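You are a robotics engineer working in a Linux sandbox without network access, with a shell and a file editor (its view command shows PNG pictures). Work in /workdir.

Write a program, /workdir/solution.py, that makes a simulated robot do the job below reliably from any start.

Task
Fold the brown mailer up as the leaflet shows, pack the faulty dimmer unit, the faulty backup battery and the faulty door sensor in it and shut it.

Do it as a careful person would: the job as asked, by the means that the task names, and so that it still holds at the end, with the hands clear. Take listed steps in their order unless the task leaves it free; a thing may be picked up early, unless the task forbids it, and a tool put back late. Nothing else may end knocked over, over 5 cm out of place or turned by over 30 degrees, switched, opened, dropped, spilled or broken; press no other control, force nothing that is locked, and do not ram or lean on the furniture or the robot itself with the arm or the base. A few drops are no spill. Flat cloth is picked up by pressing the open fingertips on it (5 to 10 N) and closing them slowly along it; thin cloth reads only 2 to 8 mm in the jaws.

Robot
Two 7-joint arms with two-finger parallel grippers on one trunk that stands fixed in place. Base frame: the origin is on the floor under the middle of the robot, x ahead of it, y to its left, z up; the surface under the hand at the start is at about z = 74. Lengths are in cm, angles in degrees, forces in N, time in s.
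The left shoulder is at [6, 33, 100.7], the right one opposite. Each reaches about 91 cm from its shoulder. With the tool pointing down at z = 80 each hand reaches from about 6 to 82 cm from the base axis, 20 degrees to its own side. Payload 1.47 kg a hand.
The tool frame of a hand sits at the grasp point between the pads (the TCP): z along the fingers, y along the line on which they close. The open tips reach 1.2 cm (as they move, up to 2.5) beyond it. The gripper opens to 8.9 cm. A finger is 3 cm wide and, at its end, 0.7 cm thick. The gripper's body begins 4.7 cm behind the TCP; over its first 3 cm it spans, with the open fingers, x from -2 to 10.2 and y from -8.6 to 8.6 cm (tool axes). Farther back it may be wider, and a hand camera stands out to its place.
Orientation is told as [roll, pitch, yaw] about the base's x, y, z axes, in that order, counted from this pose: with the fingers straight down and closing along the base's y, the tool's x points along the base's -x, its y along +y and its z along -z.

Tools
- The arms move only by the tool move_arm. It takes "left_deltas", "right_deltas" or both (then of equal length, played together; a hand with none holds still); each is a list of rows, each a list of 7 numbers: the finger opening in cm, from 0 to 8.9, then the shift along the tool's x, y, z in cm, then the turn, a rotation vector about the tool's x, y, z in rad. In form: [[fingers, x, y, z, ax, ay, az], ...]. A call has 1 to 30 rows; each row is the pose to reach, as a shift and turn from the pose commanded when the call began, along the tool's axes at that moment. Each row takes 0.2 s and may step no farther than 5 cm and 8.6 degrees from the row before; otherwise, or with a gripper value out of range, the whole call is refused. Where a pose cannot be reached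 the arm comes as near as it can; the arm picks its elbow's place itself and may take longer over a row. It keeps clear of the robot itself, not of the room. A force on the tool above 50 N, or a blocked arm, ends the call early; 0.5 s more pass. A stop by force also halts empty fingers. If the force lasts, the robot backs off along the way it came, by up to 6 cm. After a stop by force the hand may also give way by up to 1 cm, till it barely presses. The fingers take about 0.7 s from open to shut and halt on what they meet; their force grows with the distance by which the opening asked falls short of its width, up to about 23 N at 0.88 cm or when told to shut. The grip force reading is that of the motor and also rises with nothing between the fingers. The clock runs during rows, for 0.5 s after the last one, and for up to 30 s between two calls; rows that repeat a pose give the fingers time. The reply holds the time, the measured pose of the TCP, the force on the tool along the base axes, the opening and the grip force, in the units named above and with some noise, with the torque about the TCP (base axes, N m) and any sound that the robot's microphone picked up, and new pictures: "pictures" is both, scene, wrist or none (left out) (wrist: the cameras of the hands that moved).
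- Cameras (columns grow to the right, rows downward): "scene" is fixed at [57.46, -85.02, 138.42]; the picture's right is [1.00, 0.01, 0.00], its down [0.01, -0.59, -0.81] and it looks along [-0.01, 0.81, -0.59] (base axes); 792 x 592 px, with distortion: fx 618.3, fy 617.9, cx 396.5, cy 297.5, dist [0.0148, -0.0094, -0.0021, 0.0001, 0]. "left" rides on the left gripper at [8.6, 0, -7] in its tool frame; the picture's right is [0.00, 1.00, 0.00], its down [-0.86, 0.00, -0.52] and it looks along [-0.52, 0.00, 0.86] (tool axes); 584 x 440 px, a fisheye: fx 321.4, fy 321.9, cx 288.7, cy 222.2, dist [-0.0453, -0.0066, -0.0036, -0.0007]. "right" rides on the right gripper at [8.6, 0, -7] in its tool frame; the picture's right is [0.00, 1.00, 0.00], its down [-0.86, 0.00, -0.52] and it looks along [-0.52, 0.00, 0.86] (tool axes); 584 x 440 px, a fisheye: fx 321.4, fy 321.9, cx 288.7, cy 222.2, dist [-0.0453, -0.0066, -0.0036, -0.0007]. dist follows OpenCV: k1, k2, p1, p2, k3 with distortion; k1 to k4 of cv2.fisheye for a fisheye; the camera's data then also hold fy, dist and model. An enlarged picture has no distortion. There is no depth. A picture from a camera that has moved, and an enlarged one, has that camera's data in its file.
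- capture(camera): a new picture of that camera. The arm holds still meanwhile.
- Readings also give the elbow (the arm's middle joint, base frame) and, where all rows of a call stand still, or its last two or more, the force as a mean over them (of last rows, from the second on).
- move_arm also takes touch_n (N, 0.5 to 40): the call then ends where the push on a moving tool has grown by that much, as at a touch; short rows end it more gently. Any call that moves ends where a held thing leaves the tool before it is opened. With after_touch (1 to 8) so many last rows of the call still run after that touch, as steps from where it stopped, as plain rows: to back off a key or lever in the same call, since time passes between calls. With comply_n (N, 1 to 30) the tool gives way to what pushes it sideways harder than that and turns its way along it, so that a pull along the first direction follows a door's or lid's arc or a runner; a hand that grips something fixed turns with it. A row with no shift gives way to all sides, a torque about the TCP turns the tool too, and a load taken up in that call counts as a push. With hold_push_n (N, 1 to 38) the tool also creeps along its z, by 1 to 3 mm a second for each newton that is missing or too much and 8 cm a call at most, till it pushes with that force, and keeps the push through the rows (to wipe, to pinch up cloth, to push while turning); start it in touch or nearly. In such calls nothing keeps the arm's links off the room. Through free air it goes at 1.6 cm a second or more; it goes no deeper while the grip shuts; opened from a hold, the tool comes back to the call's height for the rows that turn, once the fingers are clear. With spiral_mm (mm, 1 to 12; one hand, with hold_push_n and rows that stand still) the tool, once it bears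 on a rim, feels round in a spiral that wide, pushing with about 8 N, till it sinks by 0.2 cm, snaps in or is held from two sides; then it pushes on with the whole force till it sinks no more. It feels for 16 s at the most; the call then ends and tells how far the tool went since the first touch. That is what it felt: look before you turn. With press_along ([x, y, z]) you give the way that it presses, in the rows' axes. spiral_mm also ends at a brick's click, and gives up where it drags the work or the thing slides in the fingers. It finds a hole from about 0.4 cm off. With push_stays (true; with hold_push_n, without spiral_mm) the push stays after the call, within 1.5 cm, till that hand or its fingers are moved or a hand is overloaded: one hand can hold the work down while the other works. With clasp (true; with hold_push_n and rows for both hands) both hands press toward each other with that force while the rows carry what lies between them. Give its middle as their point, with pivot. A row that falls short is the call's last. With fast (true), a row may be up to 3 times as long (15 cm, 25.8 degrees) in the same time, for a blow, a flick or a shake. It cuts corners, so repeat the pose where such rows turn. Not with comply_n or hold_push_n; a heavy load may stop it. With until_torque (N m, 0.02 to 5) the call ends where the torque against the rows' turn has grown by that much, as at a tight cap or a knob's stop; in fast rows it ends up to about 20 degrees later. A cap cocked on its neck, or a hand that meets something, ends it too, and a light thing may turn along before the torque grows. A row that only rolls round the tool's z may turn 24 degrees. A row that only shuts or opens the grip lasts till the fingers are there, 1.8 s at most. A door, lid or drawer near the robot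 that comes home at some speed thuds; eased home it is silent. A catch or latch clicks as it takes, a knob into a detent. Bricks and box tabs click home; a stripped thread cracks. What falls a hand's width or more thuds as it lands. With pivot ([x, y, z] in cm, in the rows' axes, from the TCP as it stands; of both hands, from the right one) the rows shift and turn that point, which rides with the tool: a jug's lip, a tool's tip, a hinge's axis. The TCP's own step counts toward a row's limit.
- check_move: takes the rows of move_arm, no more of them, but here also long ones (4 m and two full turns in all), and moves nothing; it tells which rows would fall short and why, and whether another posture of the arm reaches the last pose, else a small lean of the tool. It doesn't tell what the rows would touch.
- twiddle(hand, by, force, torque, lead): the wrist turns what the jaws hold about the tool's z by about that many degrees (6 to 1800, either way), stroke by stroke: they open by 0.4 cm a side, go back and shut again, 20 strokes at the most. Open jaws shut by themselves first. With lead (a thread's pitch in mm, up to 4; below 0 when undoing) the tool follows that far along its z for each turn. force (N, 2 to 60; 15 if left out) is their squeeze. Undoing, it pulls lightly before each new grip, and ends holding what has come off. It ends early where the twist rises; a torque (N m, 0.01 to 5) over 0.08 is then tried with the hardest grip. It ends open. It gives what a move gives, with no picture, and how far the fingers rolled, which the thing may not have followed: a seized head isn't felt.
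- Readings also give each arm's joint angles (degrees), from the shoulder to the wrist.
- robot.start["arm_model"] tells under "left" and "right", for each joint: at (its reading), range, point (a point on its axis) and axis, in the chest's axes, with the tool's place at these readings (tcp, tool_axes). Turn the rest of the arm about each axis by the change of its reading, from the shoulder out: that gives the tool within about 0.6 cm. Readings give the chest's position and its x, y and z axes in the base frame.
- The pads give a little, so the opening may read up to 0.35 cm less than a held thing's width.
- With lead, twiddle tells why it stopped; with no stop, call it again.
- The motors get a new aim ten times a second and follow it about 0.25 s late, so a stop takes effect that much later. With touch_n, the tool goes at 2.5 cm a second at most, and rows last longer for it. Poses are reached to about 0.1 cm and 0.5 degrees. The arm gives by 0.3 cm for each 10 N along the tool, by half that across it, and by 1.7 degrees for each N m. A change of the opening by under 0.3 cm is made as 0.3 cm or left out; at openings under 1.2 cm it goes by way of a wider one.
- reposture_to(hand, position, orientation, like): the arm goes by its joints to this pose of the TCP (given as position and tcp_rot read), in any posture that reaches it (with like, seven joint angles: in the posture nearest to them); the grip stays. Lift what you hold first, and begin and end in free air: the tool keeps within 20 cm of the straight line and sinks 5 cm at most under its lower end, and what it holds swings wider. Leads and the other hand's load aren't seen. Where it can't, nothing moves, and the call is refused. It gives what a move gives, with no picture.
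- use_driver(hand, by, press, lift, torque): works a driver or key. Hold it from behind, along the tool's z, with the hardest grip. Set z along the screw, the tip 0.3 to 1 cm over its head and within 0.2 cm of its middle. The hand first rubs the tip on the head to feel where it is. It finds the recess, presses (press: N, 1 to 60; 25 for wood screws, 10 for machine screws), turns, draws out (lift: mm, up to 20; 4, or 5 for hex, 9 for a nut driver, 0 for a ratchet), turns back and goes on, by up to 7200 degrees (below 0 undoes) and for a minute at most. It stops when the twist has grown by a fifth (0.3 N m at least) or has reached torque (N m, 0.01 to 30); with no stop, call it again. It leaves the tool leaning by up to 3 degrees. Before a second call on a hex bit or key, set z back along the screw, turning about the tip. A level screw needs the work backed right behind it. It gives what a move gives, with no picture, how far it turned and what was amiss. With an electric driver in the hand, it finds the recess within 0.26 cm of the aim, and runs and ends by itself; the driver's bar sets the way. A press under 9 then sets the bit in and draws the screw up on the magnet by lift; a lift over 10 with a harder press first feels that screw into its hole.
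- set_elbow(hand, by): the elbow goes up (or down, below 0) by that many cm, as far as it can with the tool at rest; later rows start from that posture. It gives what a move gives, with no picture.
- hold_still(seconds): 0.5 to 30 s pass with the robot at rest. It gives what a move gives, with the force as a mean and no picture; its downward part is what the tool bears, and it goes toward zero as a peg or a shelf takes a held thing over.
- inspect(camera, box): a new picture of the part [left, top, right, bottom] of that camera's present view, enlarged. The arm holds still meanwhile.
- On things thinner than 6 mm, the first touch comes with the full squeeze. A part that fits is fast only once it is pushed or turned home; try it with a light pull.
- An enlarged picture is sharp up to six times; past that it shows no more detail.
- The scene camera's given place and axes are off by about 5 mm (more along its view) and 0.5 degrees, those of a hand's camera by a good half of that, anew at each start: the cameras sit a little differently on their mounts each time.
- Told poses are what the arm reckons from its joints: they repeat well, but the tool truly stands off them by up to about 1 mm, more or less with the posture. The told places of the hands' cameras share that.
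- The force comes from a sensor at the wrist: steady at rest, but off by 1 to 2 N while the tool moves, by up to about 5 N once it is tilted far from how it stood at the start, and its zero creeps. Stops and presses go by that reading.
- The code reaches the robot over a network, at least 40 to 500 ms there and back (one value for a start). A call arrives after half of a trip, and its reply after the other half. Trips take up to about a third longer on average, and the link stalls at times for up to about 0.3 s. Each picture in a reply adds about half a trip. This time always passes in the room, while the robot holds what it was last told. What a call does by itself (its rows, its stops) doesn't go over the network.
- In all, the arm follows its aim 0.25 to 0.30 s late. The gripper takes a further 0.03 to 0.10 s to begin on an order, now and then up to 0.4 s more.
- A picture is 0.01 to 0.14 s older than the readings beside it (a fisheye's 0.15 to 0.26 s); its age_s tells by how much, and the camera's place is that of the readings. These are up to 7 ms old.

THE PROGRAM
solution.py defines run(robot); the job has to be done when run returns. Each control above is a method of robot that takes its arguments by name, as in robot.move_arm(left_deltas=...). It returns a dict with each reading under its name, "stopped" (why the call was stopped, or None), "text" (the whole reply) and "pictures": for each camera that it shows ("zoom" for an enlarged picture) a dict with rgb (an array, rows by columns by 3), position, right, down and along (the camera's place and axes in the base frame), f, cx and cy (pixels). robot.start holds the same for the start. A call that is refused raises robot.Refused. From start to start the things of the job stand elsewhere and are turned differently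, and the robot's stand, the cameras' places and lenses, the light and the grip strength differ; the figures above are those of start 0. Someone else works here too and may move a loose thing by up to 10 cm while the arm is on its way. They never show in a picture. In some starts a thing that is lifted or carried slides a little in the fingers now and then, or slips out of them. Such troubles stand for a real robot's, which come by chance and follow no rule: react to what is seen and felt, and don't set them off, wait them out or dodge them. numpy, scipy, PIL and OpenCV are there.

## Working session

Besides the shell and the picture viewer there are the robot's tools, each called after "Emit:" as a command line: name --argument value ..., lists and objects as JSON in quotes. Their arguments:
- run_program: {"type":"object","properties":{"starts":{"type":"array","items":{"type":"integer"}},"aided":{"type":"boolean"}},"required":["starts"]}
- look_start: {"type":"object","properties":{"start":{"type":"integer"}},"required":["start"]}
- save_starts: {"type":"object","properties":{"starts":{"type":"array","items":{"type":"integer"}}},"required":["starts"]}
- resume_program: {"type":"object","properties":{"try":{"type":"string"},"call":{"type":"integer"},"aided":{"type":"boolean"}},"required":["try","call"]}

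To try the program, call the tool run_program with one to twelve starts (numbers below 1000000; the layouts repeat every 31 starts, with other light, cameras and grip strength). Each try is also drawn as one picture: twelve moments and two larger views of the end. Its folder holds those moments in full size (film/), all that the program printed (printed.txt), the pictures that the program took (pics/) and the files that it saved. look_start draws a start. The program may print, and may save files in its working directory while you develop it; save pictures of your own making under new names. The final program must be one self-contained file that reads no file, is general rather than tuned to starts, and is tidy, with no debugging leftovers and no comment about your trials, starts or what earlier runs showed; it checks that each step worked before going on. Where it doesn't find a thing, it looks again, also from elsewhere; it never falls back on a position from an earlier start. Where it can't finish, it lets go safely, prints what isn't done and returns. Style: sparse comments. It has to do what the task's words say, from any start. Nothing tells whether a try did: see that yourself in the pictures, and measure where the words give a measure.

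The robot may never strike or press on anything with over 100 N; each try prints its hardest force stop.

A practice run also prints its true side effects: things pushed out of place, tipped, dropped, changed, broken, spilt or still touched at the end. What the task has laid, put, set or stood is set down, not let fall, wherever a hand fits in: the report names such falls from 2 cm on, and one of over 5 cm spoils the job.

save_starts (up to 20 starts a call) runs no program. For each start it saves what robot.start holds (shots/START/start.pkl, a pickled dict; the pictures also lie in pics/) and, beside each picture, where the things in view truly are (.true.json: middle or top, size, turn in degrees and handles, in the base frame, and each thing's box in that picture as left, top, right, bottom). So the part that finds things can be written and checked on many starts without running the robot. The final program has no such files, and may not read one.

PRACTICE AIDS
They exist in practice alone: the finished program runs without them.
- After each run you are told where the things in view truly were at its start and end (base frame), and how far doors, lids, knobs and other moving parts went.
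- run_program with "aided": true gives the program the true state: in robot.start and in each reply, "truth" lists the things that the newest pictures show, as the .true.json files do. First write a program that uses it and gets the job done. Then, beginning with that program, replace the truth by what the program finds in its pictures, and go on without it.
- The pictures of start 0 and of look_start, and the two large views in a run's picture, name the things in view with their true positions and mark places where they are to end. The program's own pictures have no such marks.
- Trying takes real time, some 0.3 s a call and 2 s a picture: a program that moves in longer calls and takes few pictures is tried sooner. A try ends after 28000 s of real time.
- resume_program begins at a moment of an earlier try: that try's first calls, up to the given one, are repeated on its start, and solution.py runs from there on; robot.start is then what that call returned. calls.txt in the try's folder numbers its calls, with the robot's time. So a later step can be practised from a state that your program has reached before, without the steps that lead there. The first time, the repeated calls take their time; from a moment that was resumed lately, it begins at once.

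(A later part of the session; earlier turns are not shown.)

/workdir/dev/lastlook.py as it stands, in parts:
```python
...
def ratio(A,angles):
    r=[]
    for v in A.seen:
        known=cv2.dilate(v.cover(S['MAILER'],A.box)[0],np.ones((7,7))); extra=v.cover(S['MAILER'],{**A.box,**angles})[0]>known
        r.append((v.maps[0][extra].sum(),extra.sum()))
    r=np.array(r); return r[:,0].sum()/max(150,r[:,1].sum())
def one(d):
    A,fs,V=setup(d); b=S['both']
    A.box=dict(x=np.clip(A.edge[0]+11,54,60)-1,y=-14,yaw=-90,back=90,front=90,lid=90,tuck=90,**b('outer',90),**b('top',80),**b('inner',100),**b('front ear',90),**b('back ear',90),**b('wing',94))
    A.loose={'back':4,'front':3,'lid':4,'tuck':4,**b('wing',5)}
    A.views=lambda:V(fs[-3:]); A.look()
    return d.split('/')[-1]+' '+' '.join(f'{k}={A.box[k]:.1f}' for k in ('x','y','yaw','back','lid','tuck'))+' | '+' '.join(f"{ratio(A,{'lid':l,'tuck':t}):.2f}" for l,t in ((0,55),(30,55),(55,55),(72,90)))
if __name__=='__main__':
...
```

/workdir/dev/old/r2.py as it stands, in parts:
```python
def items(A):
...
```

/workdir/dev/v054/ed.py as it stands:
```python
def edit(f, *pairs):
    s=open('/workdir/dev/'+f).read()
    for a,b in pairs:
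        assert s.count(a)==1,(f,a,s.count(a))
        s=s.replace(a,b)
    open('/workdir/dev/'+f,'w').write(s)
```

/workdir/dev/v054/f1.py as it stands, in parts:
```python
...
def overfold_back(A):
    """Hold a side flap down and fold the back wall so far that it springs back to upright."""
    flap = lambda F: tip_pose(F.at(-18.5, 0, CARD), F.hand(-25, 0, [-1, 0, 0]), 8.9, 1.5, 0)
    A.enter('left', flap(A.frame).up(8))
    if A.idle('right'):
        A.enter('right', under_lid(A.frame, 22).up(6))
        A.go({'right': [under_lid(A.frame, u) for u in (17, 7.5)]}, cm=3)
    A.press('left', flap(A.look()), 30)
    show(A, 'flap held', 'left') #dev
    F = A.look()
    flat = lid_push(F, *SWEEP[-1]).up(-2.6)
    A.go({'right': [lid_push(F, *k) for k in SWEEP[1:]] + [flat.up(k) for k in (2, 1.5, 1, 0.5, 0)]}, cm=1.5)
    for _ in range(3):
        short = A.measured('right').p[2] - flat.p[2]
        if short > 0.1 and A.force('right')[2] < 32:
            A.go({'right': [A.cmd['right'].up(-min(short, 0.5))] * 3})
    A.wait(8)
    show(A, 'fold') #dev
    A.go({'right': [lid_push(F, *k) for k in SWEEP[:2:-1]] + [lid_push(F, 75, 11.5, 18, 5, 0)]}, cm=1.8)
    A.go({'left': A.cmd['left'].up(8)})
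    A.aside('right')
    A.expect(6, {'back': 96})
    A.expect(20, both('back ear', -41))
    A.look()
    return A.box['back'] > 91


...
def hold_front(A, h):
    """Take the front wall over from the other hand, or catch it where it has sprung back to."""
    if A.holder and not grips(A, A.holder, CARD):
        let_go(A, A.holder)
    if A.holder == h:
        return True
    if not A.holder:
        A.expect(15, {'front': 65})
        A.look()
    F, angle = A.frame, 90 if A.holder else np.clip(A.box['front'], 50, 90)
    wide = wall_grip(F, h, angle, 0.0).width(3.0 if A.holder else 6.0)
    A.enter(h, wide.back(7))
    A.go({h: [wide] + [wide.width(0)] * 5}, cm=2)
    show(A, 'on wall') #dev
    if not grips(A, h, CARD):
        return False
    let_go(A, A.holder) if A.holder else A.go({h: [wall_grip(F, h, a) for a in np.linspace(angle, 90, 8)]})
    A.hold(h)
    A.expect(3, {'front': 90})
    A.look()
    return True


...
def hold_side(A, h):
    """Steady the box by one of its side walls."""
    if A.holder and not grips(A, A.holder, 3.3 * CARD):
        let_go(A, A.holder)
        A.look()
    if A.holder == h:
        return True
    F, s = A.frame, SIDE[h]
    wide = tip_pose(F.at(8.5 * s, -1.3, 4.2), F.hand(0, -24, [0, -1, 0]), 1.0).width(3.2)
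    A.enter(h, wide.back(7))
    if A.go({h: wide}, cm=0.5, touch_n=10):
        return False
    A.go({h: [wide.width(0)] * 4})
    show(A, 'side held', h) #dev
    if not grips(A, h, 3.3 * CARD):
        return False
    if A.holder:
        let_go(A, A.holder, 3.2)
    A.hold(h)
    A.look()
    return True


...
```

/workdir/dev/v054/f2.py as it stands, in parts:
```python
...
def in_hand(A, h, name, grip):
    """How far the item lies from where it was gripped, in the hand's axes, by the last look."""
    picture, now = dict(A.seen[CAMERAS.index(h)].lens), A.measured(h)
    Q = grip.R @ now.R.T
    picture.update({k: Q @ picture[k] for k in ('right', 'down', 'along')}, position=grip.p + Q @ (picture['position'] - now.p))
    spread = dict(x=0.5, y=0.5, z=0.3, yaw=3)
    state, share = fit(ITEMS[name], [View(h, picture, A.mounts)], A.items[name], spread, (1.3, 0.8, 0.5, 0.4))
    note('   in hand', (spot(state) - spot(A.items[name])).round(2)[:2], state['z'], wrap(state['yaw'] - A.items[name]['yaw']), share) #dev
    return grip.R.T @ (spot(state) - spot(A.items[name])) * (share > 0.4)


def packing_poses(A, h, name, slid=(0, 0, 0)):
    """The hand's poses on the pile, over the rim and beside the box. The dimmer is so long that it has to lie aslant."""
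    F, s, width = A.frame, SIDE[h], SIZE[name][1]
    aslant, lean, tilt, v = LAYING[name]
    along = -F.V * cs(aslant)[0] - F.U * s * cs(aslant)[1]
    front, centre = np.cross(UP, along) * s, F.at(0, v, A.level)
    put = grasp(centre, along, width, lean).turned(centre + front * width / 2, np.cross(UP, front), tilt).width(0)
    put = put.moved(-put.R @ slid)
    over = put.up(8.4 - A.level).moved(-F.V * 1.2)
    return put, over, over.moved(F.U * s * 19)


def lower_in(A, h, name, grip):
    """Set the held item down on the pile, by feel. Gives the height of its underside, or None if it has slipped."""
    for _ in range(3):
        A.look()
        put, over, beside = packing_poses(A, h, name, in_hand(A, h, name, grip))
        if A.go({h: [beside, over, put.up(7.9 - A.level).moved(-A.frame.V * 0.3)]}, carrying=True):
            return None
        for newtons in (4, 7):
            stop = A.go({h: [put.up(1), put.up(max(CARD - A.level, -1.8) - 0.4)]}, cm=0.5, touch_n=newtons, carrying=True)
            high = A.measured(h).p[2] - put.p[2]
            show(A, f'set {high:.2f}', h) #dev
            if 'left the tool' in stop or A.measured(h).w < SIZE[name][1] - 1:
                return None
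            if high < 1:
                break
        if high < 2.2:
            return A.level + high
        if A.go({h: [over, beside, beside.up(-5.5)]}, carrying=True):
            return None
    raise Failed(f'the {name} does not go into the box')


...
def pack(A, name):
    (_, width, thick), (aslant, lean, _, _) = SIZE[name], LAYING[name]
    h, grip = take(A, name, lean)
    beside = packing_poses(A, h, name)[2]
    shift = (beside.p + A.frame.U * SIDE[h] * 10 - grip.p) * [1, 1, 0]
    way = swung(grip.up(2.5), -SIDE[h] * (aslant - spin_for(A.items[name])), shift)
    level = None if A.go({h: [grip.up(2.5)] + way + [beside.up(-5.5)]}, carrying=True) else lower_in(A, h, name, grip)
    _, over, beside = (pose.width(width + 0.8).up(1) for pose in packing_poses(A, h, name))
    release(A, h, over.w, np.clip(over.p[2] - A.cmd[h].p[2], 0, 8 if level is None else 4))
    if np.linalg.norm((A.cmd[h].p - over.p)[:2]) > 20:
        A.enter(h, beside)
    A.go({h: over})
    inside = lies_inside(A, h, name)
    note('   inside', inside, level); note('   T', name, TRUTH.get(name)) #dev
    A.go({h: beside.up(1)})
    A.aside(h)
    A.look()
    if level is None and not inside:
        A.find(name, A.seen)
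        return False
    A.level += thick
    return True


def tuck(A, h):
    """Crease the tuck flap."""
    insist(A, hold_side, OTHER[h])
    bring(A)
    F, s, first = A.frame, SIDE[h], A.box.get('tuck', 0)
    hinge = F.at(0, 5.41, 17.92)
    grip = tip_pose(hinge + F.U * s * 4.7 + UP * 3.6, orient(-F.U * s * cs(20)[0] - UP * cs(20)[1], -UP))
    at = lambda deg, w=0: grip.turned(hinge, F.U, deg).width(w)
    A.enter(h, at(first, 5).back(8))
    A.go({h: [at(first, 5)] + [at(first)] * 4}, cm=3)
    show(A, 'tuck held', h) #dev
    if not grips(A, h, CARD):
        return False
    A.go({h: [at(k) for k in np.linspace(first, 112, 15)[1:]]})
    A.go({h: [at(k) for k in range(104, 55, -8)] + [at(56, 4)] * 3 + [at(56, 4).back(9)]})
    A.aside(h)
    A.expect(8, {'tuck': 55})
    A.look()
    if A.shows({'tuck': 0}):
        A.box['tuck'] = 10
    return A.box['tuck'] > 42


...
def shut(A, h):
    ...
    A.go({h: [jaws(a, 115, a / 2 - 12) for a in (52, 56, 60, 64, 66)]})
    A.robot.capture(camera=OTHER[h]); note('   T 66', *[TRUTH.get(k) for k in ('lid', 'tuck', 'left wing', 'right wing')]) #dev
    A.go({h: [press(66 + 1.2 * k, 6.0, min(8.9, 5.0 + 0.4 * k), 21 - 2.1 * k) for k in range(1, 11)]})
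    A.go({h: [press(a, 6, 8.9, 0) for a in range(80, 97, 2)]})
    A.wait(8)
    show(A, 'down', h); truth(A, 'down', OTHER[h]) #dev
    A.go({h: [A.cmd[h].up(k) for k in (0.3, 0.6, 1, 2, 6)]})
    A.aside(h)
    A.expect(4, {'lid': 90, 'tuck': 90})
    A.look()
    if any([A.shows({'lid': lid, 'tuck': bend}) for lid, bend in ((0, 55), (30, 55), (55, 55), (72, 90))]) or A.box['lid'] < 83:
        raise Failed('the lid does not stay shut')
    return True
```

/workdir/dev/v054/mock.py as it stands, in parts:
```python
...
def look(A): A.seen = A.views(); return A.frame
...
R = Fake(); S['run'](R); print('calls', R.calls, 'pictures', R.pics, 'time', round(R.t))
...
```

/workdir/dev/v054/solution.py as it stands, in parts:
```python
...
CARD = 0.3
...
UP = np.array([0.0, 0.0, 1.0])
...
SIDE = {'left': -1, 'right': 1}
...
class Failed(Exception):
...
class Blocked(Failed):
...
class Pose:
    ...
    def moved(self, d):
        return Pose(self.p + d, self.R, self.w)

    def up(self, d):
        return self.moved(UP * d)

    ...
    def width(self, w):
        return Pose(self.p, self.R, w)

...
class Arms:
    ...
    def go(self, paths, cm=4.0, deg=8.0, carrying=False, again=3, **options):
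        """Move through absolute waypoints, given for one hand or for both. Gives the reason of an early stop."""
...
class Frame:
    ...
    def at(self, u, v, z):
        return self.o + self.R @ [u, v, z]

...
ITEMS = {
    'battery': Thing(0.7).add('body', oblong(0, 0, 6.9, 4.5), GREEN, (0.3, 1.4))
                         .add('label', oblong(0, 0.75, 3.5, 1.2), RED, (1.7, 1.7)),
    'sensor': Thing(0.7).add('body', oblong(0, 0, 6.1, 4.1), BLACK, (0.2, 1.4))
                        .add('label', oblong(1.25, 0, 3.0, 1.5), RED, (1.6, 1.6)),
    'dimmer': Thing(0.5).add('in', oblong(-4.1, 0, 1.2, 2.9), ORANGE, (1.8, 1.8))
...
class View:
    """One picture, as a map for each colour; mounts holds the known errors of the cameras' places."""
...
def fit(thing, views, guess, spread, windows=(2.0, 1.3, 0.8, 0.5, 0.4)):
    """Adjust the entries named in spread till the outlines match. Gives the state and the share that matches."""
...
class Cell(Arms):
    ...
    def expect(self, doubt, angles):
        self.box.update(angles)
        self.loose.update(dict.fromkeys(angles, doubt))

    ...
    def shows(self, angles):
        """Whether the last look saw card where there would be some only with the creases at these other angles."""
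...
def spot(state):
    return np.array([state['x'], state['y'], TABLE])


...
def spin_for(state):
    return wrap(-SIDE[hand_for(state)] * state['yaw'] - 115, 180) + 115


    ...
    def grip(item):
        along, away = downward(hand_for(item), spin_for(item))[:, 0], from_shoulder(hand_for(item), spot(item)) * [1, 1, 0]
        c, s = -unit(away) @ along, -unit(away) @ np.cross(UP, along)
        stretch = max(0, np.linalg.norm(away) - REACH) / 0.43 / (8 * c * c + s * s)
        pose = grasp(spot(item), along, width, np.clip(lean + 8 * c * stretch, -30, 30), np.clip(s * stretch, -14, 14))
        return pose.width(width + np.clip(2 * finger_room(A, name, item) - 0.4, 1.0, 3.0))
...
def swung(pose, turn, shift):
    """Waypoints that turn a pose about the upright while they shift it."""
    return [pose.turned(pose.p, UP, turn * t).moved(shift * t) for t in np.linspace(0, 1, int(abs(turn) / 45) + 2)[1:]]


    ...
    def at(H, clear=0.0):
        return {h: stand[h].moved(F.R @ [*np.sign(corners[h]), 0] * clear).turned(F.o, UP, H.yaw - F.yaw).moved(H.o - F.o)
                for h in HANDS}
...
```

```bash
cd /workdir; PYTHONPATH=dev python3 - <<'E'
from ed import edit
edit('f1.py',("""    A.go({h: [wide] + [wide.width(0)] * 5}, cm=2)
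""","""    if A.go({h: wide}, cm=0.5, touch_n=10):
        return False
    A.go({h: [wide.width(0)] * 4})
"""))
edit('f2.py',
("""    spread = dict(x=0.5, y=0.5, z=0.3, yaw=3)
    state, share = fit(ITEMS[name], [View(h, picture, A.mounts)], A.items[name], spread, (1.3, 0.8, 0.5, 0.4))
""","""    state, share = fit(ITEMS[name], [View(h, picture, A.mounts)], A.items[name], dict(x=0.5, y=0.5, z=0.5, yaw=3))
"""),
("    return grip.R.T @ (spot(state) - spot(A.items[name])) * (share > 0.4)",
 "    return grip.R.T @ (spot(state) + UP * min(state['z'], 0) - spot(A.items[name])) * (share > 0.4)"),
("    over = put.up(8.4 - A.level).moved(-F.V * 1.2)\n","    over = put.up(9.5 - A.level).moved(-F.V * 1.2)\n"),
("def lower_in(A, h, name, grip):","def lower_in(A, h, name, grip, way):"),
("""    for _ in range(3):
        A.look()
        put, over""","""    for _ in range(2):
        A.look()
        put, over"""),
("put.up(max(CARD - A.level, -1.8) - 0.4)]","put.up(max(CARD - A.level, -1.8) - 0.9)]"),
("""        if A.go({h: [over, beside, beside.up(-5.5)]}, carrying=True):
            return None
    raise Failed(f'the {name} does not go into the box')
""","""        if A.go({h: [over, beside, way[-1]]}, carrying=True):
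            return None
    if not A.go({h: way[::-1]}, carrying=True):
        raise Blocked(f'the {name} does not go into the box')
"""),
("""    way = swung(grip.up(2.5), -SIDE[h] * (aslant - spin_for(A.items[name])), shift)
    level = None if A.go({h: [grip.up(2.5)] + way + [beside.up(-5.5)]}, carrying=True) else lower_in(A, h, name, grip)
    _, over, beside = (pose.width(width + 0.8).up(1) for pose in packing_poses(A, h, name))
""","""    way = [grip.up(2.5), *swung(grip.up(2.5), -SIDE[h] * (aslant - spin_for(A.items[name])), shift), beside.up(-6.6)]
    level = None if A.go({h: way}, carrying=True) else lower_in(A, h, name, grip, way)
    _, over, beside = (pose.width(width + 0.8) for pose in packing_poses(A, h, name))
"""),
("[at(first, 5)] + [at(first)] * 4","[at(first, 5)] * 3 + [at(first)] * 4"),
("""    A.expect(4, {'lid': 90, 'tuck': 90})
    A.look()
    if any([A.shows({'lid': lid, 'tuck': bend}) for lid, bend in ((0, 55), (30, 55), (55, 55), (72, 90))]) or A.box['lid'] < 83:
""","""    A.expect(0.1, {'lid': 90, 'tuck': 90})
    A.look()
    if any([A.shows({'lid': lid, 'tuck': bend}) for lid, bend in ((0, 55), (30, 55), (55, 55), (72, 90), (81, 90))]):
"""))
E
dev/final.sh; sed -n '/^def in_hand/,/^def tuck/p' solution.py; python3 dev/mock.py 2 | head -3; python3 dev/mock.py 30 0.03 | tail -2 | cut -c1-150
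sed -i "s/'lid':4,'tuck':4/'lid':0.1,'tuck':0.1/; s/(55,55),(72,90))/(55,55),(72,90),(81,90))/; s/return r\[:,0\].sum()\/max(150,r\[:,1\].sum())/return f'{r[:,0].sum()\/max(150,r[:,1].sum()):.2f}({r[:,1].sum():.0f})'/; s/'tuck':t}):.2f}/'tuck':t})}/" dev/lastlook.py; OMP_NUM_THREADS=1 timeout 500 python3 dev/lastlook.py '/workdir/runs/05[34]_start*' | cut -d' ' -f1,6,8-
```

```text
def in_hand(A, h, name, grip):
    """How far the item lies from where it was gripped, in the hand's axes, by the last look."""
    picture, now = dict(A.seen[CAMERAS.index(h)].lens), A.measured(h)
    Q = grip.R @ now.R.T
    picture.update({k: Q @ picture[k] for k in ('right', 'down', 'along')}, position=grip.p + Q @ (picture['position'] - now.p))
    state, share = fit(ITEMS[name], [View(h, picture, A.mounts)], A.items[name], dict(x=0.5, y=0.5, z=0.5, yaw=3))
    return grip.R.T @ (spot(state) + UP * min(state['z'], 0) - spot(A.items[name])) * (share > 0.4)


def packing_poses(A, h, name, slid=(0, 0, 0)):
    """The hand's poses on the pile, over the rim and beside the box. The dimmer is so long that it has to lie aslant."""
    F, s, width = A.frame, SIDE[h], SIZE[name][1]
    aslant, lean, tilt, v = LAYING[name]
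    along = -F.V * cs(aslant)[0] - F.U * s * cs(aslant)[1]
    front, centre = np.cross(UP, along) * s, F.at(0, v, A.level)
    put = grasp(centre, along, width, lean).turned(centre + front * width / 2, np.cross(UP, front), tilt).width(0)
    put = put.moved(-put.R @ slid)
    over = put.up(9.5 - A.level).moved(-F.V * 1.2)
    return put, over, over.moved(F.U * s * 19)


def lower_in(A, h, name, grip, way):
    """Set the held item down on the pile, by feel. Gives the height of its underside, or None if it has slipped."""
    for _ in range(2):
        A.look()
        put, over, beside = packing_poses(A, h, name, in_hand(A, h, name, grip))
        if A.go({h: [beside, over, put.up(7.9 - A.level).moved(-A.frame.V * 0.3)]}, carrying=True):
            return None
        for newtons in (4, 7):
            stop = A.go({h: [put.up(1), put.up(max(CARD - A.level, -1.8) - 0.9)]}, cm=0.5, touch_n=newtons, carrying=True)
            high = A.measured(h).p[2] - put.p[2]
            if 'left the tool' in stop or A.measured(h).w < SIZE[name][1] - 1:
                return None
            if high < 1:
                break
        if high < 2.2:
            return A.level + high
        if A.go({h: [over, beside, way[-1]]}, carrying=True):
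            return None
    if not A.go({h: way[::-1]}, carrying=True):
        raise Blocked(f'the {name} does not go into the box')


def lies_inside(A, h, name):
    view, places = A.views(h)[0], grid(A.box['x'], A.box['y'], 5, 8, 0.3)
    # Everything is dark in the box's shade, so there black is what is neither card nor green.
    view.maps[BLACK] *= (1 - view.maps[BROWN]) * (1 - view.maps[GREEN])
    return any(find_item(name, view, places, z) for z in {A.level, CARD})


def pack(A, name):
    (_, width, thick), (aslant, lean, _, _) = SIZE[name], LAYING[name]
    h, grip = take(A, name, lean)
    beside = packing_poses(A, h, name)[2]
    shift = (beside.p + A.frame.U * SIDE[h] * 10 - grip.p) * [1, 1, 0]
    way = [grip.up(2.5), *swung(grip.up(2.5), -SIDE[h] * (aslant - spin_for(A.items[name])), shift), beside.up(-6.6)]
    level = None if A.go({h: way}, carrying=True) else lower_in(A, h, name, grip, way)
    _, over, beside = (pose.width(width + 0.8) for pose in packing_poses(A, h, name))
    release(A, h, over.w, np.clip(over.p[2] - A.cmd[h].p[2], 0, 8 if level is None else 4))
    if np.linalg.norm((A.cmd[h].p - over.p)[:2]) > 20:
        A.enter(h, beside)
    A.go({h: over})
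    inside = lies_inside(A, h, name)
    A.go({h: beside.up(1)})
    A.aside(h)
    A.look()
    if level is None and not inside:
        A.find(name, A.seen)
        return False
    A.level += thick
    return True


def tuck(A, h):
calls 395 pictures 111 time 592
raise_back:31-63.5 insist:34-65.7 raise_front:30-51.7 let_go:34-51.6 hold_side:34-43.3 shut:35-65.3
calls 504 pictures 149 time 719
raise_back:31-63.5 let_go:32-63.5 insist:34-65.7 raise_front:30-51.7 hold_front:33-49.0 hold_side:34-43.3 shut:35-65.3
053_start400 lid=90.0 | 0.00(7981) 0.01(6345) 0.00(6135) 0.00(819) 0.00(64)
053_start401 lid=90.0 | 0.00(6779) 0.01(6014) 0.00(4945) 0.00(522) 0.00(28)
053_start402 lid=90.0 | 0.00(8048) 0.00(7141) 0.00(6509) 0.00(976) 0.00(55)
053_start405 lid=90.0 | 0.01(8286) 0.01(6742) 0.00(5440) 0.00(758) 0.00(44)
053_start409 lid=90.0 | 0.00(10672) 0.01(6903) 0.00(5303) 0.00(673) 0.00(41)
053_start410 lid=90.0 | 0.00(8134) 0.00(5521) 0.00(4998) 0.00(886) 0.00(42)
053_start411 lid=90.0 | 0.00(7432) 0.01(6248) 0.00(5853) 0.00(829) 0.00(52)
053_start416 lid=90.0 | 0.00(10887) 0.00(7227) 0.00(6579) 0.00(1070) 0.00(39)
053_start419 lid=90.0 | 0.00(7514) 0.01(5340) 0.00(4141) 0.00(519) 0.00(32)
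053_start421 lid=90.0 | 0.00(13048) 0.00(7433) 0.00(6068) 0.00(931) 0.00(28)
053_start429 lid=90.0 | 0.00(8040) 0.00(6496) 0.00(5321) 0.00(804) 0.00(51)
053_start430 lid=90.0 | 0.00(9198) 0.01(6219) 0.00(4890) 0.00(621) 0.00(45)
054_start10028 lid=90.0 | 0.00(6571) 0.01(5215) 0.00(4295) 0.00(509) 0.00(36)
054_start1023 lid=90.0 | 0.00(10035) 0.01(7527) 0.00(6512) 0.00(902) 0.00(39)
054_start11022 lid=90.0 | 0.00(7356) 0.01(5196) 0.00(4994) 0.00(495) 0.00(32)
054_start12016 lid=90.0 | 0.00(7961) 0.01(7142) 0.00(6402) 0.00(935) 0.00(44)
054_start2016 lid=90.0 | 0.00(8076) 0.01(6185) 0.00(5257) 0.00(616) 0.00(39)
054_start3010 lid=90.0 | 0.01(8287) 0.01(7246) 0.00(6709) 0.00(1055) 0.00(57)
054_start4003 lid=90.0 | 0.00(9677) 0.01(6829) 0.00(5915) 0.00(611) 0.00(43)
054_start5027 lid=90.0 | 0.00(8038) 0.01(6524) 0.00(5436) 0.00(766) 0.00(46)
054_start6023 lid=90.0 | 0.00(11313) 0.00(7317) 0.00(6007) 0.00(761) 0.00(35)
054_start7016 lid=90.0 | 0.00(8627) 0.00(6476) 0.00(5223) 0.00(631) 0.00(16)
054_start8010 lid=90.0 | 0.00(9338) 0.00(6894) 0.00(6089) 0.00(1018) 0.00(45)
```

```bash
cd /workdir; ls; wc -l solution.py; cat dev/final.sh; grep -n "81, 90" dev/*.py solution.py
```

```text
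dev
pics
runs
shots
solution.py
start0
v
1308 solution.py
#!/bin/bash
cd /workdir/dev; cat lib.py see.py cell.py s0.py f1.py f2.py main.py | grep -v '#dev$' > ../solution.py
cd ..; python3 -c "import ast;ast.parse(open('solution.py').read())"
dev/f2.py:169:    if any([A.shows({'lid': lid, 'tuck': bend}) for lid, bend in ((0, 55), (30, 55), (55, 55), (72, 90), (81, 90))]):
solution.py:1280:    if any([A.shows({'lid': lid, 'tuck': bend}) for lid, bend in ((0, 55), (30, 55), (55, 55), (72, 90), (81, 90))]):
```

```bash
cd /workdir; sed -n 1,520p solution.py
```

```text
"""Fold a flat mailer with two hands, pack three faulty units in it and shut it.

Lengths are in cm and angles in degrees. On the mailer, u runs along its length, v from the front wall toward the lid.
"""
import itertools
import re
import warnings

import cv2
import numpy as np
from scipy.spatial.transform import Rotation as Rot

warnings.filterwarnings('ignore', 'Gimbal lock')

TABLE = 74.0
CARD = 0.3
REACH = 71.2
JUT = 7.2
UP = np.array([0.0, 0.0, 1.0])
DOWN = np.diag([-1.0, 1.0, -1.0])
HANDS = ('left', 'right')
CAMERAS = ('scene', *HANDS)
SIDE = {'left': -1, 'right': 1}
OTHER = {'left': 'right', 'right': 'left'}
BROWN, RED, ORANGE, BLUE, GREEN, BLACK = range(6)


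class Failed(Exception):
    pass


class Blocked(Failed):
    pass


def unit(v):
    v = np.asarray(v, float)
    return v / np.linalg.norm(v)


def cs(deg):
    return np.cos(np.radians(deg)), np.sin(np.radians(deg))


def rot(axis, deg):
    return Rot.from_rotvec(unit(axis) * np.radians(deg)).as_matrix()


def rpy(r, p, y):
    return Rot.from_euler('xyz', [r, p, y], degrees=True).as_matrix() @ DOWN


def orient(z, x):
    z = unit(z)
    x = unit(np.asarray(x, float) - z * np.dot(x, z))
    return np.column_stack([x, np.cross(z, x), z])


def downward(h, spin):
    """Fingers down; the camera stands toward the robot at spin 0, toward the other hand at 90, outward at 270."""
    return orient(-UP, [-cs(spin)[0], SIDE[h] * cs(spin)[1], 0])


def wrap(deg, period=360):
    return (deg + period / 2) % period - period / 2


class Pose:
    def __init__(self, p, R, w):
        self.p, self.R, self.w = np.array(p, float), np.array(R, float), float(w)

    def moved(self, d):
        return Pose(self.p + d, self.R, self.w)

    def up(self, d):
        return self.moved(UP * d)

    def back(self, d):
        return self.moved(-self.R[:, 2] * d)

    def width(self, w):
        return Pose(self.p, self.R, w)

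    def turned(self, about, axis, deg):
        Q = rot(axis, deg)
        return Pose(about + Q @ (self.p - about), Q @ self.R, self.w)


def from_shoulder(h, point):
    return np.asarray(point) - [6, -33 * SIDE[h], 100.7]


def drawn_in(h, pose):
    """The nearest pose in which the arm is not stretched straight."""
    away = from_shoulder(h, pose.back(24.6).p)
    return pose.moved(-unit(away) * max(0, np.linalg.norm(away) - REACH - 0.6))


def tip_length(w):
    return np.sqrt(5.5 ** 2 - (w / 2 - 0.9) ** 2) - 2.98


def tip_pose(X, R, w=0.0, x=0.0, y=0.0):
    """The pose that puts the point (x, y) of the fingertips' plane at X."""
    return Pose(np.asarray(X, float) - R @ [x, y, tip_length(w)], R, w)


def touching(X, R, n, w=0.0):
    """The pose that puts the fingertips' foremost point along n at X."""
    t = np.clip(8 * R.T @ n, -1, 1)
    return tip_pose(X, R, w, 1.5 * t[0], (w / 2 + 0.68) * t[1])


def blend(a, b, t):
    v = Rot.from_matrix(b.R @ a.R.T).as_rotvec()
    return Pose(a.p + (b.p - a.p) * t, Rot.from_rotvec(v * t).as_matrix() @ a.R, b.w)


class Arms:
    def __init__(self, robot):
        self.robot, self.last, self.clicks, self.middle = robot, robot.start, 0, 0.0
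        self.cmd = {h: self.measured(h) for h in HANDS}

    def measured(self, h):
        return Pose(self.last[h + '_position'], rpy(*self.last[h + '_tcp_rot']), min(8.9, self.last[h + '_width']))

    def force(self, h):
        return np.array(self.last[h + '_force'])

    def go(self, paths, cm=4.0, deg=8.0, carrying=False, again=3, **options):
        """Move through absolute waypoints, given for one hand or for both. Gives the reason of an early stop."""
        paths = {h: [p] if isinstance(p, Pose) else list(p) for h, p in paths.items()}
        rows, at, stop = {h: [] for h in paths}, dict(self.cmd), ''
        for i in range(max(map(len, paths.values()))):
            to = {h: p[min(i, len(p) - 1)] for h, p in paths.items()}
            need = max(max(np.linalg.norm(to[h].p - at[h].p) / cm,
                           np.degrees(Rot.from_matrix(to[h].R @ at[h].R.T).magnitude()) / deg) for h in paths)
            k = max(1, int(np.ceil(need - 0.02)))
            for h in paths:
                rows[h] += [drawn_in(h, blend(at[h], to[h], (j + 1) / k)) for j in range(k)]
            at = to
        while any(rows.values()) and not stop:
            deltas = {}
            for h in paths:
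                c = self.cmd[h]
                deltas[h + '_deltas'] = [[float(np.clip(q.w, 0, 8.9)), *(c.R.T @ (q.p - c.p)).tolist(),
                                          *Rot.from_matrix(c.R.T @ q.R).as_rotvec().tolist()] for q in rows[h][:30]]
            self.last = self.robot.move_arm(**deltas, **options)
            self.clicks += self.last['text'].count('click')
            stop = self.last['stopped'] or ''
            row = re.search(r'row (\d+)', stop)
            done = int(row.group(1)) if row else 30
            for h in paths:
                self.cmd[h], rows[h] = rows[h][:done][-1], rows[h][done - bool(stop):]
                astray = 'out of reach' in self.last['text'] and np.linalg.norm(self.measured(h).p - self.cmd[h].p) > 2.5
                if stop or astray:
                    self.settle(h)
                if astray and not stop:
                    raise Blocked(f'the {h} hand cannot reach its place')
        if 'left the tool' in stop:
            if carrying:
                print('An item has slipped out of the fingers.')
            return stop if carrying or not again else self.go(rows, cm, deg, again=again - 1, **options)
        if stop and 'as much as was asked' not in stop:
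            raise Blocked(stop)
        return stop

    def wait(self, seconds):
        self.last = self.robot.hold_still(seconds=seconds)

    def settle(self, h):
        self.cmd[h] = self.measured(h).width(self.cmd[h].w)

    def posture(self, h, pose):
        """Go through free air to a pose, with the elbow up and the wrist unwound."""
        swing = Rot.align_vectors([-UP], [pose.R[:, 2]])[0]
        x = swing.apply(pose.R[:, 0])
        spin = (-SIDE[h] * np.degrees(np.arctan2(-x[1], -x[0])) + 30) % 360 - 30
        turn = np.degrees(np.arctan2(33 + SIDE[h] * pose.p[1], pose.p[0] - 6))
        out = np.clip(60 - turn - spin, 0, 55)
        like = [turn - out, 10 + 0.6 * out, 1.2 * out, 120, -0.7 * out, 55, np.clip(turn + spin - 180, -150, 160)]
        angles = Rot.from_matrix(pose.R @ DOWN).as_euler('xyz', degrees=True)
        for shift in ((0, 0, 0), (0, -6 * SIDE[h], 5), (-8, -10 * SIDE[h], 10), (8, -12 * SIDE[h], 5)):
            try:
                self.last = self.robot.reposture_to(hand=h, position=(pose.p + shift).tolist(), orientation=angles.tolist(),
                                                    like=np.array(like).tolist())
            except self.robot.Refused:
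                continue
            self.settle(h)
            return any(shift) and self.go({h: pose})
        raise Failed(f'the {h} arm finds no posture')

    def station(self, h):
        return np.array([52, self.middle - 34 * SIDE[h], TABLE + 25])

    def idle(self, h):
        return np.linalg.norm(self.cmd[h].p - self.station(h)) < 9

    def gate(self, h, pose):
        """The waypoint between a pose and the hand's station; it keeps the wrist clear of the robot's trunk."""
        x = np.clip(pose.p[0], max(43, 39 + 24.6 * pose.R[0, 2]), 70)
        return Pose([x, self.station(h)[1], max(pose.p[2], TABLE + 12)], pose.R, pose.w)

    def aside(self, h, R=None, w=8.9):
        """Bring a hand to its own side, where it has room to turn; by default its camera then faces the mailer."""
        at = self.cmd[h]
        pose = Pose(self.station(h), rot([1, 0, 0], 15 * SIDE[h]) @ downward(h, 270) if R is None else R, w)
        if np.linalg.norm(at.p - pose.p) > 1 or abs(at.w - w) > 0.2:
            self.go({h: [self.gate(h, at), Pose(pose.p, at.R, w)]}, cm=4.8)
        if np.abs(at.R - pose.R).max() > 0.02:
            self.posture(h, pose)

    def enter(self, h, pose):
        self.aside(h, pose.R, pose.w)
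        self.go({h: [self.gate(h, pose), pose]}, cm=4.8)

    def press(self, h, pose, newtons):
        """Bear down with about that force; pose is the touching pose."""
        self.go({h: [pose.up(1.0), pose.up(0.3), pose, pose.up(-0.3), pose.up(-0.3)]}, cm=2.5)
        for _ in range(6):
            missing = newtons - self.force(h)[2]
            if missing < 2.5:
                return
            self.go({h: [self.cmd[h].up(-min(missing / 30, 0.7))] * 2})
        raise Blocked('nothing bears the hand')


class Frame:
    def __init__(self, x, y, yaw):
        self.o, self.R, self.yaw = np.array([x, y, TABLE]), rot(UP, yaw), yaw
        self.U, self.V = self.R[:, 0], self.R[:, 1]

    def at(self, u, v, z):
        return self.o + self.R @ [u, v, z]

    def hand(self, lean_u, lean_v, camera):
        """Orientation whose wrist leans toward +u and +v by these angles, with the camera toward that side."""
        return self.R @ orient(-unit([np.tan(np.radians(lean_u)), np.tan(np.radians(lean_v)), 1]), camera)


def mirrored(half):
    return half + [(-u, v) for u, v in half[::-1]]


def oblong(u, v, length, width):
    return [(u + a * length / 2, v + b * width / 2) for a, b in ((1, -1), (1, 1), (-1, 1), (-1, -1))]


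class Thing:
    """Flat coloured parts, hinged on one another. A state is a dict of x, y, z, yaw and crease angles."""

    def __init__(self, step):
        self.step, self.parts = step, {}

    def add(self, name, outline, colour=BROWN, heights=(0, CARD), parent=None, hinge=(0, 0), axis=(1, 0)):
        corners, rim, out = np.array(outline, float), [], []
        for a, b in zip(corners, np.roll(corners, -1, 0)):
            n = max(1, round(np.linalg.norm(b - a) / self.step))
            rim += [a + (b - a) * (k + 0.5) / n for k in range(n)]
            out += [unit([b[1] - a[1], a[0] - b[0], 0])] * n
        level = lambda points: np.c_[points, np.full(len(points), np.mean(heights))]
        self.parts[name] = dict(parent=parent, hinge=np.array([*hinge, CARD / 2]), axis=[*axis, 0], corners=level(corners),
                                rim=level(rim), out=np.array(out), half=np.ptp(heights) / 2, colour=colour)
        self.colour = np.concatenate([[p['colour']] * len(p['rim']) for p in self.parts.values()])
        return self

    def placed(self, state):
        at = {None: (rot(UP, state['yaw']), np.array([state['x'], state['y'], TABLE + state.get('z', 0)]))}
        for name, p in self.parts.items():
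            (R, t), Q = at[p['parent']], rot(p['axis'], state.get(name, 0))
            at[name] = R @ Q, R @ (p['hinge'] - Q @ p['hinge']) + t
        return at

    def rims(self, state):
        """Points along all edges, their outward directions, and the way from each to the part's upper face."""
        at = self.placed(state)
        rows = [(p['rim'] @ at[k][0].T + at[k][1], p['out'] @ at[k][0].T, np.tile(at[k][0][:, 2] * p['half'], (len(p['rim']), 1)))
                for k, p in self.parts.items()]
        return [np.vstack(column) for column in zip(*rows)]

    def borders(self, state):
        at, t = self.placed(state), np.linspace(0, 1, 4, endpoint=False)[:, None]
        for k, p in self.parts.items():
            corners = p['corners'] @ at[k][0].T + at[k][1]
            yield p['colour'], (corners[:, None] * (1 - t) + np.roll(corners, -1, 0)[:, None] * t).reshape(-1, 3)


MAILER = Thing(0.7)
MAILER.add('base', mirrored([(8.83, -5.41), (8.83, 5.41)]))
MAILER.add('front', mirrored([(8.5, -12.65), (8.5, -5.41)]), parent='base', hinge=(0, -5.41), axis=(-1, 0))
MAILER.add('back', mirrored([(8.5, 5.41), (8.5, 12.71)]), parent='base', hinge=(0, 5.41))
MAILER.add('lid', mirrored([(7.71, 12.71), (7.71, 23.18)]), parent='back', hinge=(0, 12.71))
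MAILER.add('tuck', mirrored([(7.26, 23.18), (7.26, 27.8), (7.0, 28.8), (6.25, 29.55), (5.3, 29.85)]),
           parent='lid', hinge=(0, 23.18))
for hand, sign in SIDE.items():
    for part, parent, outline in (
            ('front ear', 'front', [(8.5, -12.45), (11.0, -12.3), (13.43, -10.9), (13.43, -5.95), (13.05, -5.6), (8.5, -5.6)]),
            ('back ear', 'back', [(8.5, 5.6), (13.05, 5.6), (13.43, 5.95), (13.43, 10.9), (11.0, 12.3), (8.5, 12.45)]),
            ('wing', 'lid', [(7.71, 13.0), (8.7, 13.1), (9.8, 13.45), (10.8, 14.05), (11.9, 14.9), (13.0, 16.0), (14.05, 17.35),
                             (14.05, 20.2), (7.71, 22.45)]),
            ('outer', 'base', [(8.83, -5.47), (16.12, -5.47), (16.12, 5.47), (8.83, 5.47)]),
            ('top', hand + ' outer', [(16.12, -5.07), (16.81, -5.07), (16.81, 5.07), (16.12, 5.07)]),
            ('inner', hand + ' top', [(16.81, -5.05), (24.0, -4.77), (24.0, 4.77), (16.81, 5.05)])):
        MAILER.add(f'{hand} {part}', [(u * sign, v) for u, v in outline[::sign]],
                   parent=parent, hinge=(outline[0][0] * sign, 0), axis=(0, -sign))

SIZE = {'battery': (7.0, 4.6, 1.7), 'sensor': (6.2, 4.2, 1.6), 'dimmer': (10.0, 4.0, 1.8)}
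ITEMS = {
    'battery': Thing(0.7).add('body', oblong(0, 0, 6.9, 4.5), GREEN, (0.3, 1.4))
                         .add('label', oblong(0, 0.75, 3.5, 1.2), RED, (1.7, 1.7)),
    'sensor': Thing(0.7).add('body', oblong(0, 0, 6.1, 4.1), BLACK, (0.2, 1.4))
                        .add('label', oblong(1.25, 0, 3.0, 1.5), RED, (1.6, 1.6)),
    'dimmer': Thing(0.5).add('in', oblong(-4.1, 0, 1.2, 2.9), ORANGE, (1.8, 1.8))
                        .add('out', oblong(4.1, 0, 1.2, 2.9), BLUE, (1.8, 1.8))
                        .add('label', oblong(0, 0.85, 4.0, 1.25), RED, (1.8, 1.8))}


def sample(image, at):
    flat = np.nan_to_num(at, nan=-9).astype(np.float32).reshape(-1, 2)
    padded = np.resize(flat, (len(flat) // 1024 + 1, 1024, 2))
    values = cv2.remap(image, padded, None, cv2.INTER_LINEAR, borderValue=np.nan)
    return values.ravel()[:len(flat)].reshape(at.shape[:-1])


class View:
    """One picture, as a map for each colour; mounts holds the known errors of the cameras' places."""

    def __init__(self, name, picture, mounts):
        self.name, self.lens, self.mounts = name, picture, mounts
        self.place = np.array(picture['position'], float)
        self.axes = np.array([picture[k] for k in ('right', 'down', 'along')], float)
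        rgb = cv2.GaussianBlur(np.asarray(picture['rgb'], np.float32), (0, 0), 0.6)
        some = rgb[::3, ::3].reshape(-1, 3)
        grey = some[(np.ptp(some, axis=1) < 0.2 * some.max(1)) & (some.min(1) > 40)]
        white = np.median(grey[grey.sum(1) >= np.median(grey.sum(1))], 0) if len(grey) else 150
        r, g, b = np.moveaxis(rgb / white, 2, 0)
        self.light = (r + g + b) / 3
        ramp = lambda value, low, high: np.clip((value - low) / (high - low), 0, 1).astype(np.float32)
        total, hue = r + g + b + 0.15, (r - g) / np.maximum(r - b, 0.02)
        warm = (r - b) / total
        self.maps = [ramp(warm, 0.02, 0.105) * ramp(hue, 0.1, 0.25) * ramp(hue, 0.9, 0.7) * ramp(warm, 0.4, 0.33),
                     ramp((r - g) / total, 0.05, 0.25) * ramp(hue, 0.75, 0.9),
                     ramp(warm, 0.08, 0.3) * ramp(hue, 0.85, 0.72),
                     ramp(-warm, 0.03, 0.2),
                     ramp((g - (r + b) / 2) / total, 0.02, 0.14),
                     ramp(np.maximum(r, g), 0.65, 0.35)]

    def pixels(self, points, trial=None):
        error = np.array([(trial or {}).get((self.name, k), self.mounts.get((self.name, k), 0)) for k in range(6)])
        local = (points - self.place) @ self.axes.T - error[:3]
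        x, y, z = np.moveaxis(local + np.cross(local, np.radians(error[3:])), -1, 0)
        k = self.lens.get('dist')
        if self.lens.get('model') == 'fisheye':
            r = np.hypot(x, y) + 1e-9
            t = np.arctan2(r, z)
            scale = np.where(t < 1.0, t * np.polyval([*k[::-1], 1], t * t) / r, np.nan)
            a, b = x * scale, y * scale
        else:
            z = np.where(z > 0.7 * np.hypot(x, y), z, np.nan)
            a, b = x / z, y / z
            if k is not None:
                r = a * a + b * b
                scale = 1 + r * (k[0] + r * (k[1] + r * k[4]))
                a, b = (a * scale + 2 * k[2] * a * b + k[3] * (r + 2 * a * a),
                        b * scale + 2 * k[3] * a * b + k[2] * (r + 2 * b * b))
        return np.stack([self.lens['cx'] + self.lens['f'] * a, self.lens['cy'] + self.lens.get('fy', self.lens['f']) * b], -1)

    def cover(self, thing, state):
        covered = np.zeros((len(self.maps), *self.light.shape), np.float32)
        for colour, border in thing.borders(state):
            border = self.pixels(border, state)
            border = border[np.isfinite(border[:, 0])]
            if len(border) > 2:
                cv2.fillPoly(covered[colour], [np.round(border * 16).astype(np.int32)], 1.0, shift=4)
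        return covered

    def outline(self, thing, state):
        """The edge points that should border on another colour here: index, face, pixel, outward direction, cm a pixel."""
        points, out, half = thing.rims(state)
        along = np.cross(half + 1e-6 * UP, out)
        middle = self.pixels(points, state)
        tangent = self.pixels(points + 0.05 * along / np.linalg.norm(along, axis=1)[:, None], state) - middle
        length = np.linalg.norm(tangent, axis=1)
        normal = tangent[:, ::-1] * [1, -1] / length[:, None]
        gain = lambda shift: ((self.pixels(points + shift, state) - middle) * normal).sum(1)
        normal *= np.sign(gain(0.05 * out))[:, None]
        face = np.sign(gain(half))
        pixel = self.pixels(points + half * np.nan_to_num(face)[:, None], state)
        scale = np.linalg.norm(points - self.place, axis=1) / self.lens['f']
        covered, free = self.cover(thing, state), length * scale > 0.012
        for colour in set(thing.colour):
            mine = thing.colour == colour
            for step in (2.5, 4.5):
                free[mine] &= sample(covered[colour], (pixel + normal * step)[mine]) < 0.1
        index = np.flatnonzero(free)
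        return index, face[index], pixel[index], normal[index], scale[index]

    def edges(self, thing, state, window):
        """Where the outline really is, within a window in cm; also how many of its points lie in the picture."""
        index, face, pixel, normal, scale = self.outline(thing, state)
        if not len(index):
            return (index, face, pixel, normal, scale), 0
        reach = int(min(60, window / scale.min())) + 1
        steps = np.arange(-reach - 3, reach + 4)
        profile = np.zeros((len(index), len(steps)))
        for colour in set(thing.colour):
            mine = thing.colour[index] == colour
            profile[mine] = sample(self.maps[colour], pixel[mine, None] + normal[mine, None] * steps[:, None])
        spans = np.lib.stride_tricks.sliding_window_view(profile, 7, axis=1)
        inside, outside = spans[..., :2].mean(2), spans[..., 5:].mean(2)
        away = np.abs(steps[3:-3]) * scale[:, None] / window
        merit = np.nan_to_num(spans[..., :3].mean(2) - spans[..., 4:].mean(2)) - 0.25 * away - (away > 1)
        rows, best = np.arange(len(index)), merit.argmax(1)
        inside, outside = inside[rows, best], outside[rows, best]
        good = (inside - outside > 0.5) & (merit[rows, best] > 0.15)
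        offset = steps[3:-3][best] - 2.5 + (spans[rows, best, 1:6].sum(1) - 5 * outside) / np.maximum(inside - outside, 0.5)
        return tuple(a[good] for a in (index, face, pixel + normal * offset[:, None], normal, scale)), len(index)


def fit(thing, views, guess, spread, windows=(2.0, 1.3, 0.8, 0.5, 0.4)):
    """Adjust the entries named in spread till the outlines match. Gives the state and the share that matches."""
    state, keys = dict(guess), list(spread)
    prior = np.array([1 / spread[k] ** 2 for k in keys])

    def misfit(trial):
        points, _, half = thing.rims(trial)
        return np.concatenate([((v.pixels(points[i] + half[i] * face[:, None], trial) - pixel) * normal).sum(1) * scale
                               for v, ((i, face, pixel, normal, scale), _) in zip(views, found)])
    for window in windows:
        found = [v.edges(thing, state, window) for v in views]
        r = misfit(state)
        J = np.nan_to_num(np.column_stack([(misfit({**state, k: state.get(k, 0) + 0.02}) - r) / 0.02 for k in keys]))
        r, step = np.nan_to_num(r, nan=9), np.zeros(len(keys))
        moved = np.array([state.get(k, 0) - guess.get(k, 0) for k in keys])
        for softness in (0.6, 0.4, 0.25, 0.25):
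            weight = 16 / (1 + ((r + J @ step) / (softness * window + 0.05)) ** 2) ** 2
            H = J.T * weight @ J + np.diag(prior)
            step = -np.linalg.solve(H, J.T @ (weight * r) + prior * moved)
        state.update({k: state.get(k, 0) + d for k, d in zip(keys, step)})
    share = (np.abs(r + J @ step) < 0.25).sum() / max(20, sum(n for _, n in found))
    return state, share


def scan(thing, views, state, places, yaws, margin):
    """The place and yaw, out of these, at which the colours change best across the thing's outline."""
    points, out, _ = thing.rims(dict(state, x=0, y=0, yaw=0))
    places = np.c_[places, np.zeros(len(places))]
    chosen = [v.outline(thing, state)[0] for v in views] if len(yaws) < 40 else []
    index = np.unique(np.concatenate(chosen)) if chosen else np.flatnonzero(exposed(thing, state))
    index = index[::max(1, len(index) // 90)]
    best = (-1, state)
    for yaw in yaws:
        pair = np.stack([points[index] - out[index] * margin, points[index] + out[index] * margin]) @ rot(UP, yaw).T
        score = np.zeros(len(places))
        for view in views:
            pixels = view.pixels(pair[:, None] + places[None, :, None])
            for colour in set(thing.colour):
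                inner, outer = sample(view.maps[colour], pixels[:, :, thing.colour[index] == colour])
                score += np.nansum(inner - outer, axis=1) / len(index)
        k = score.argmax()
        if score[k] > best[0]:
            best = score[k], dict(state, x=places[k, 0], y=places[k, 1], yaw=yaw)
    return best


def exposed(thing, state):
    above = View('above', dict(position=[state['x'], state['y'], TABLE + 200], right=[0, -1, 0], down=[-1, 0, 0], along=-UP,
                               f=1000, cx=200, cy=200, rgb=np.zeros((400, 400, 3))), {})
    return np.isin(np.arange(len(thing.colour)), above.outline(thing, state)[0])


def grid(x, y, dx, dy, step):
    return np.mgrid[x - dx:x + dx + 1e-6:step, y - dy:y + dy + 1e-6:step].reshape(2, -1).T


def find_item(name, view, places, z=0.0):
    """The item's state in this view, found by its red label among these places, or None."""
    thing, best = ITEMS[name], (0.62, None)
    red = sample(view.maps[RED], view.pixels(np.c_[places, np.full(len(places), TABLE + z + SIZE[name][2])]))
    spots = places[np.nan_to_num(red) > 0.5]
    for _ in range(8):
        if len(spots) < 6:
            break
        x, y = spots[np.linalg.norm(spots - spots[0], axis=1) < 4].mean(0)
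        spots = spots[np.linalg.norm(spots - [x, y], axis=1) > 3]
        score, state = scan(thing, [view], dict(x=x, y=y, z=z, yaw=0), grid(x, y, 2.1, 2.1, 0.7), np.arange(0, 360, 9), 0.6)
        if score > 0.25:
            state, share = fit(thing, [view], state, dict(x=1, y=1, yaw=10), (1.0, 0.7, 0.5, 0.4))
            if share > best[0]:
                best = share, dict(state, share=share)
    return best[1]


def table_edge(views):
    """The near edge as x = a + b * y, from where the light top gives way to the darker floor."""
    xs, ys, found = np.arange(30, 60, 0.1), np.arange(-50, 51, 1.5), []
    for view in views:
        pixels = view.pixels(np.stack(np.broadcast_arrays(xs, ys[:, None], TABLE), -1))
        light, card = sample(view.light, pixels), sample(view.maps[BROWN], pixels)
        for y, row, brown in zip(ys, light, card):
            spans = np.lib.stride_tricks.sliding_window_view(np.where(brown < 0.5, row, np.nan), 41)
            floor, top = np.median(spans[:, :15], axis=1), np.median(spans[:, 21:], axis=1)
            plausible = (floor > 0.25) & (floor < 0.88 * top) & (top > 0.7)
            rise = np.nan_to_num((spans[:, 21:24].mean(1) - spans[:, 17:20].mean(1)) * plausible)
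            if rise.max() > 0.08:
                found.append((y, xs[20 + rise.argmax()]))
    if len(found) < 12:
        return None
    y, x = np.array(found).T
    lines = [(a, b) for a in np.arange(30, 60, 0.2) for b in np.arange(-0.1, 0.101, 0.005)]
    a, b = max(lines, key=lambda k: (np.abs(k[0] + k[1] * y - x) < 0.35).sum())
    near = np.abs(a + b * y - x) < 0.5
    return np.polyfit(y[near], x[near], 1)[::-1] if near.sum() >= 12 and np.ptp(y[near]) > 30 else None


class Cell(Arms):
    """The arms, and what the cameras have shown of the mailer, the items and the table's edge."""

    def __init__(self, robot):
        super().__init__(robot)
```

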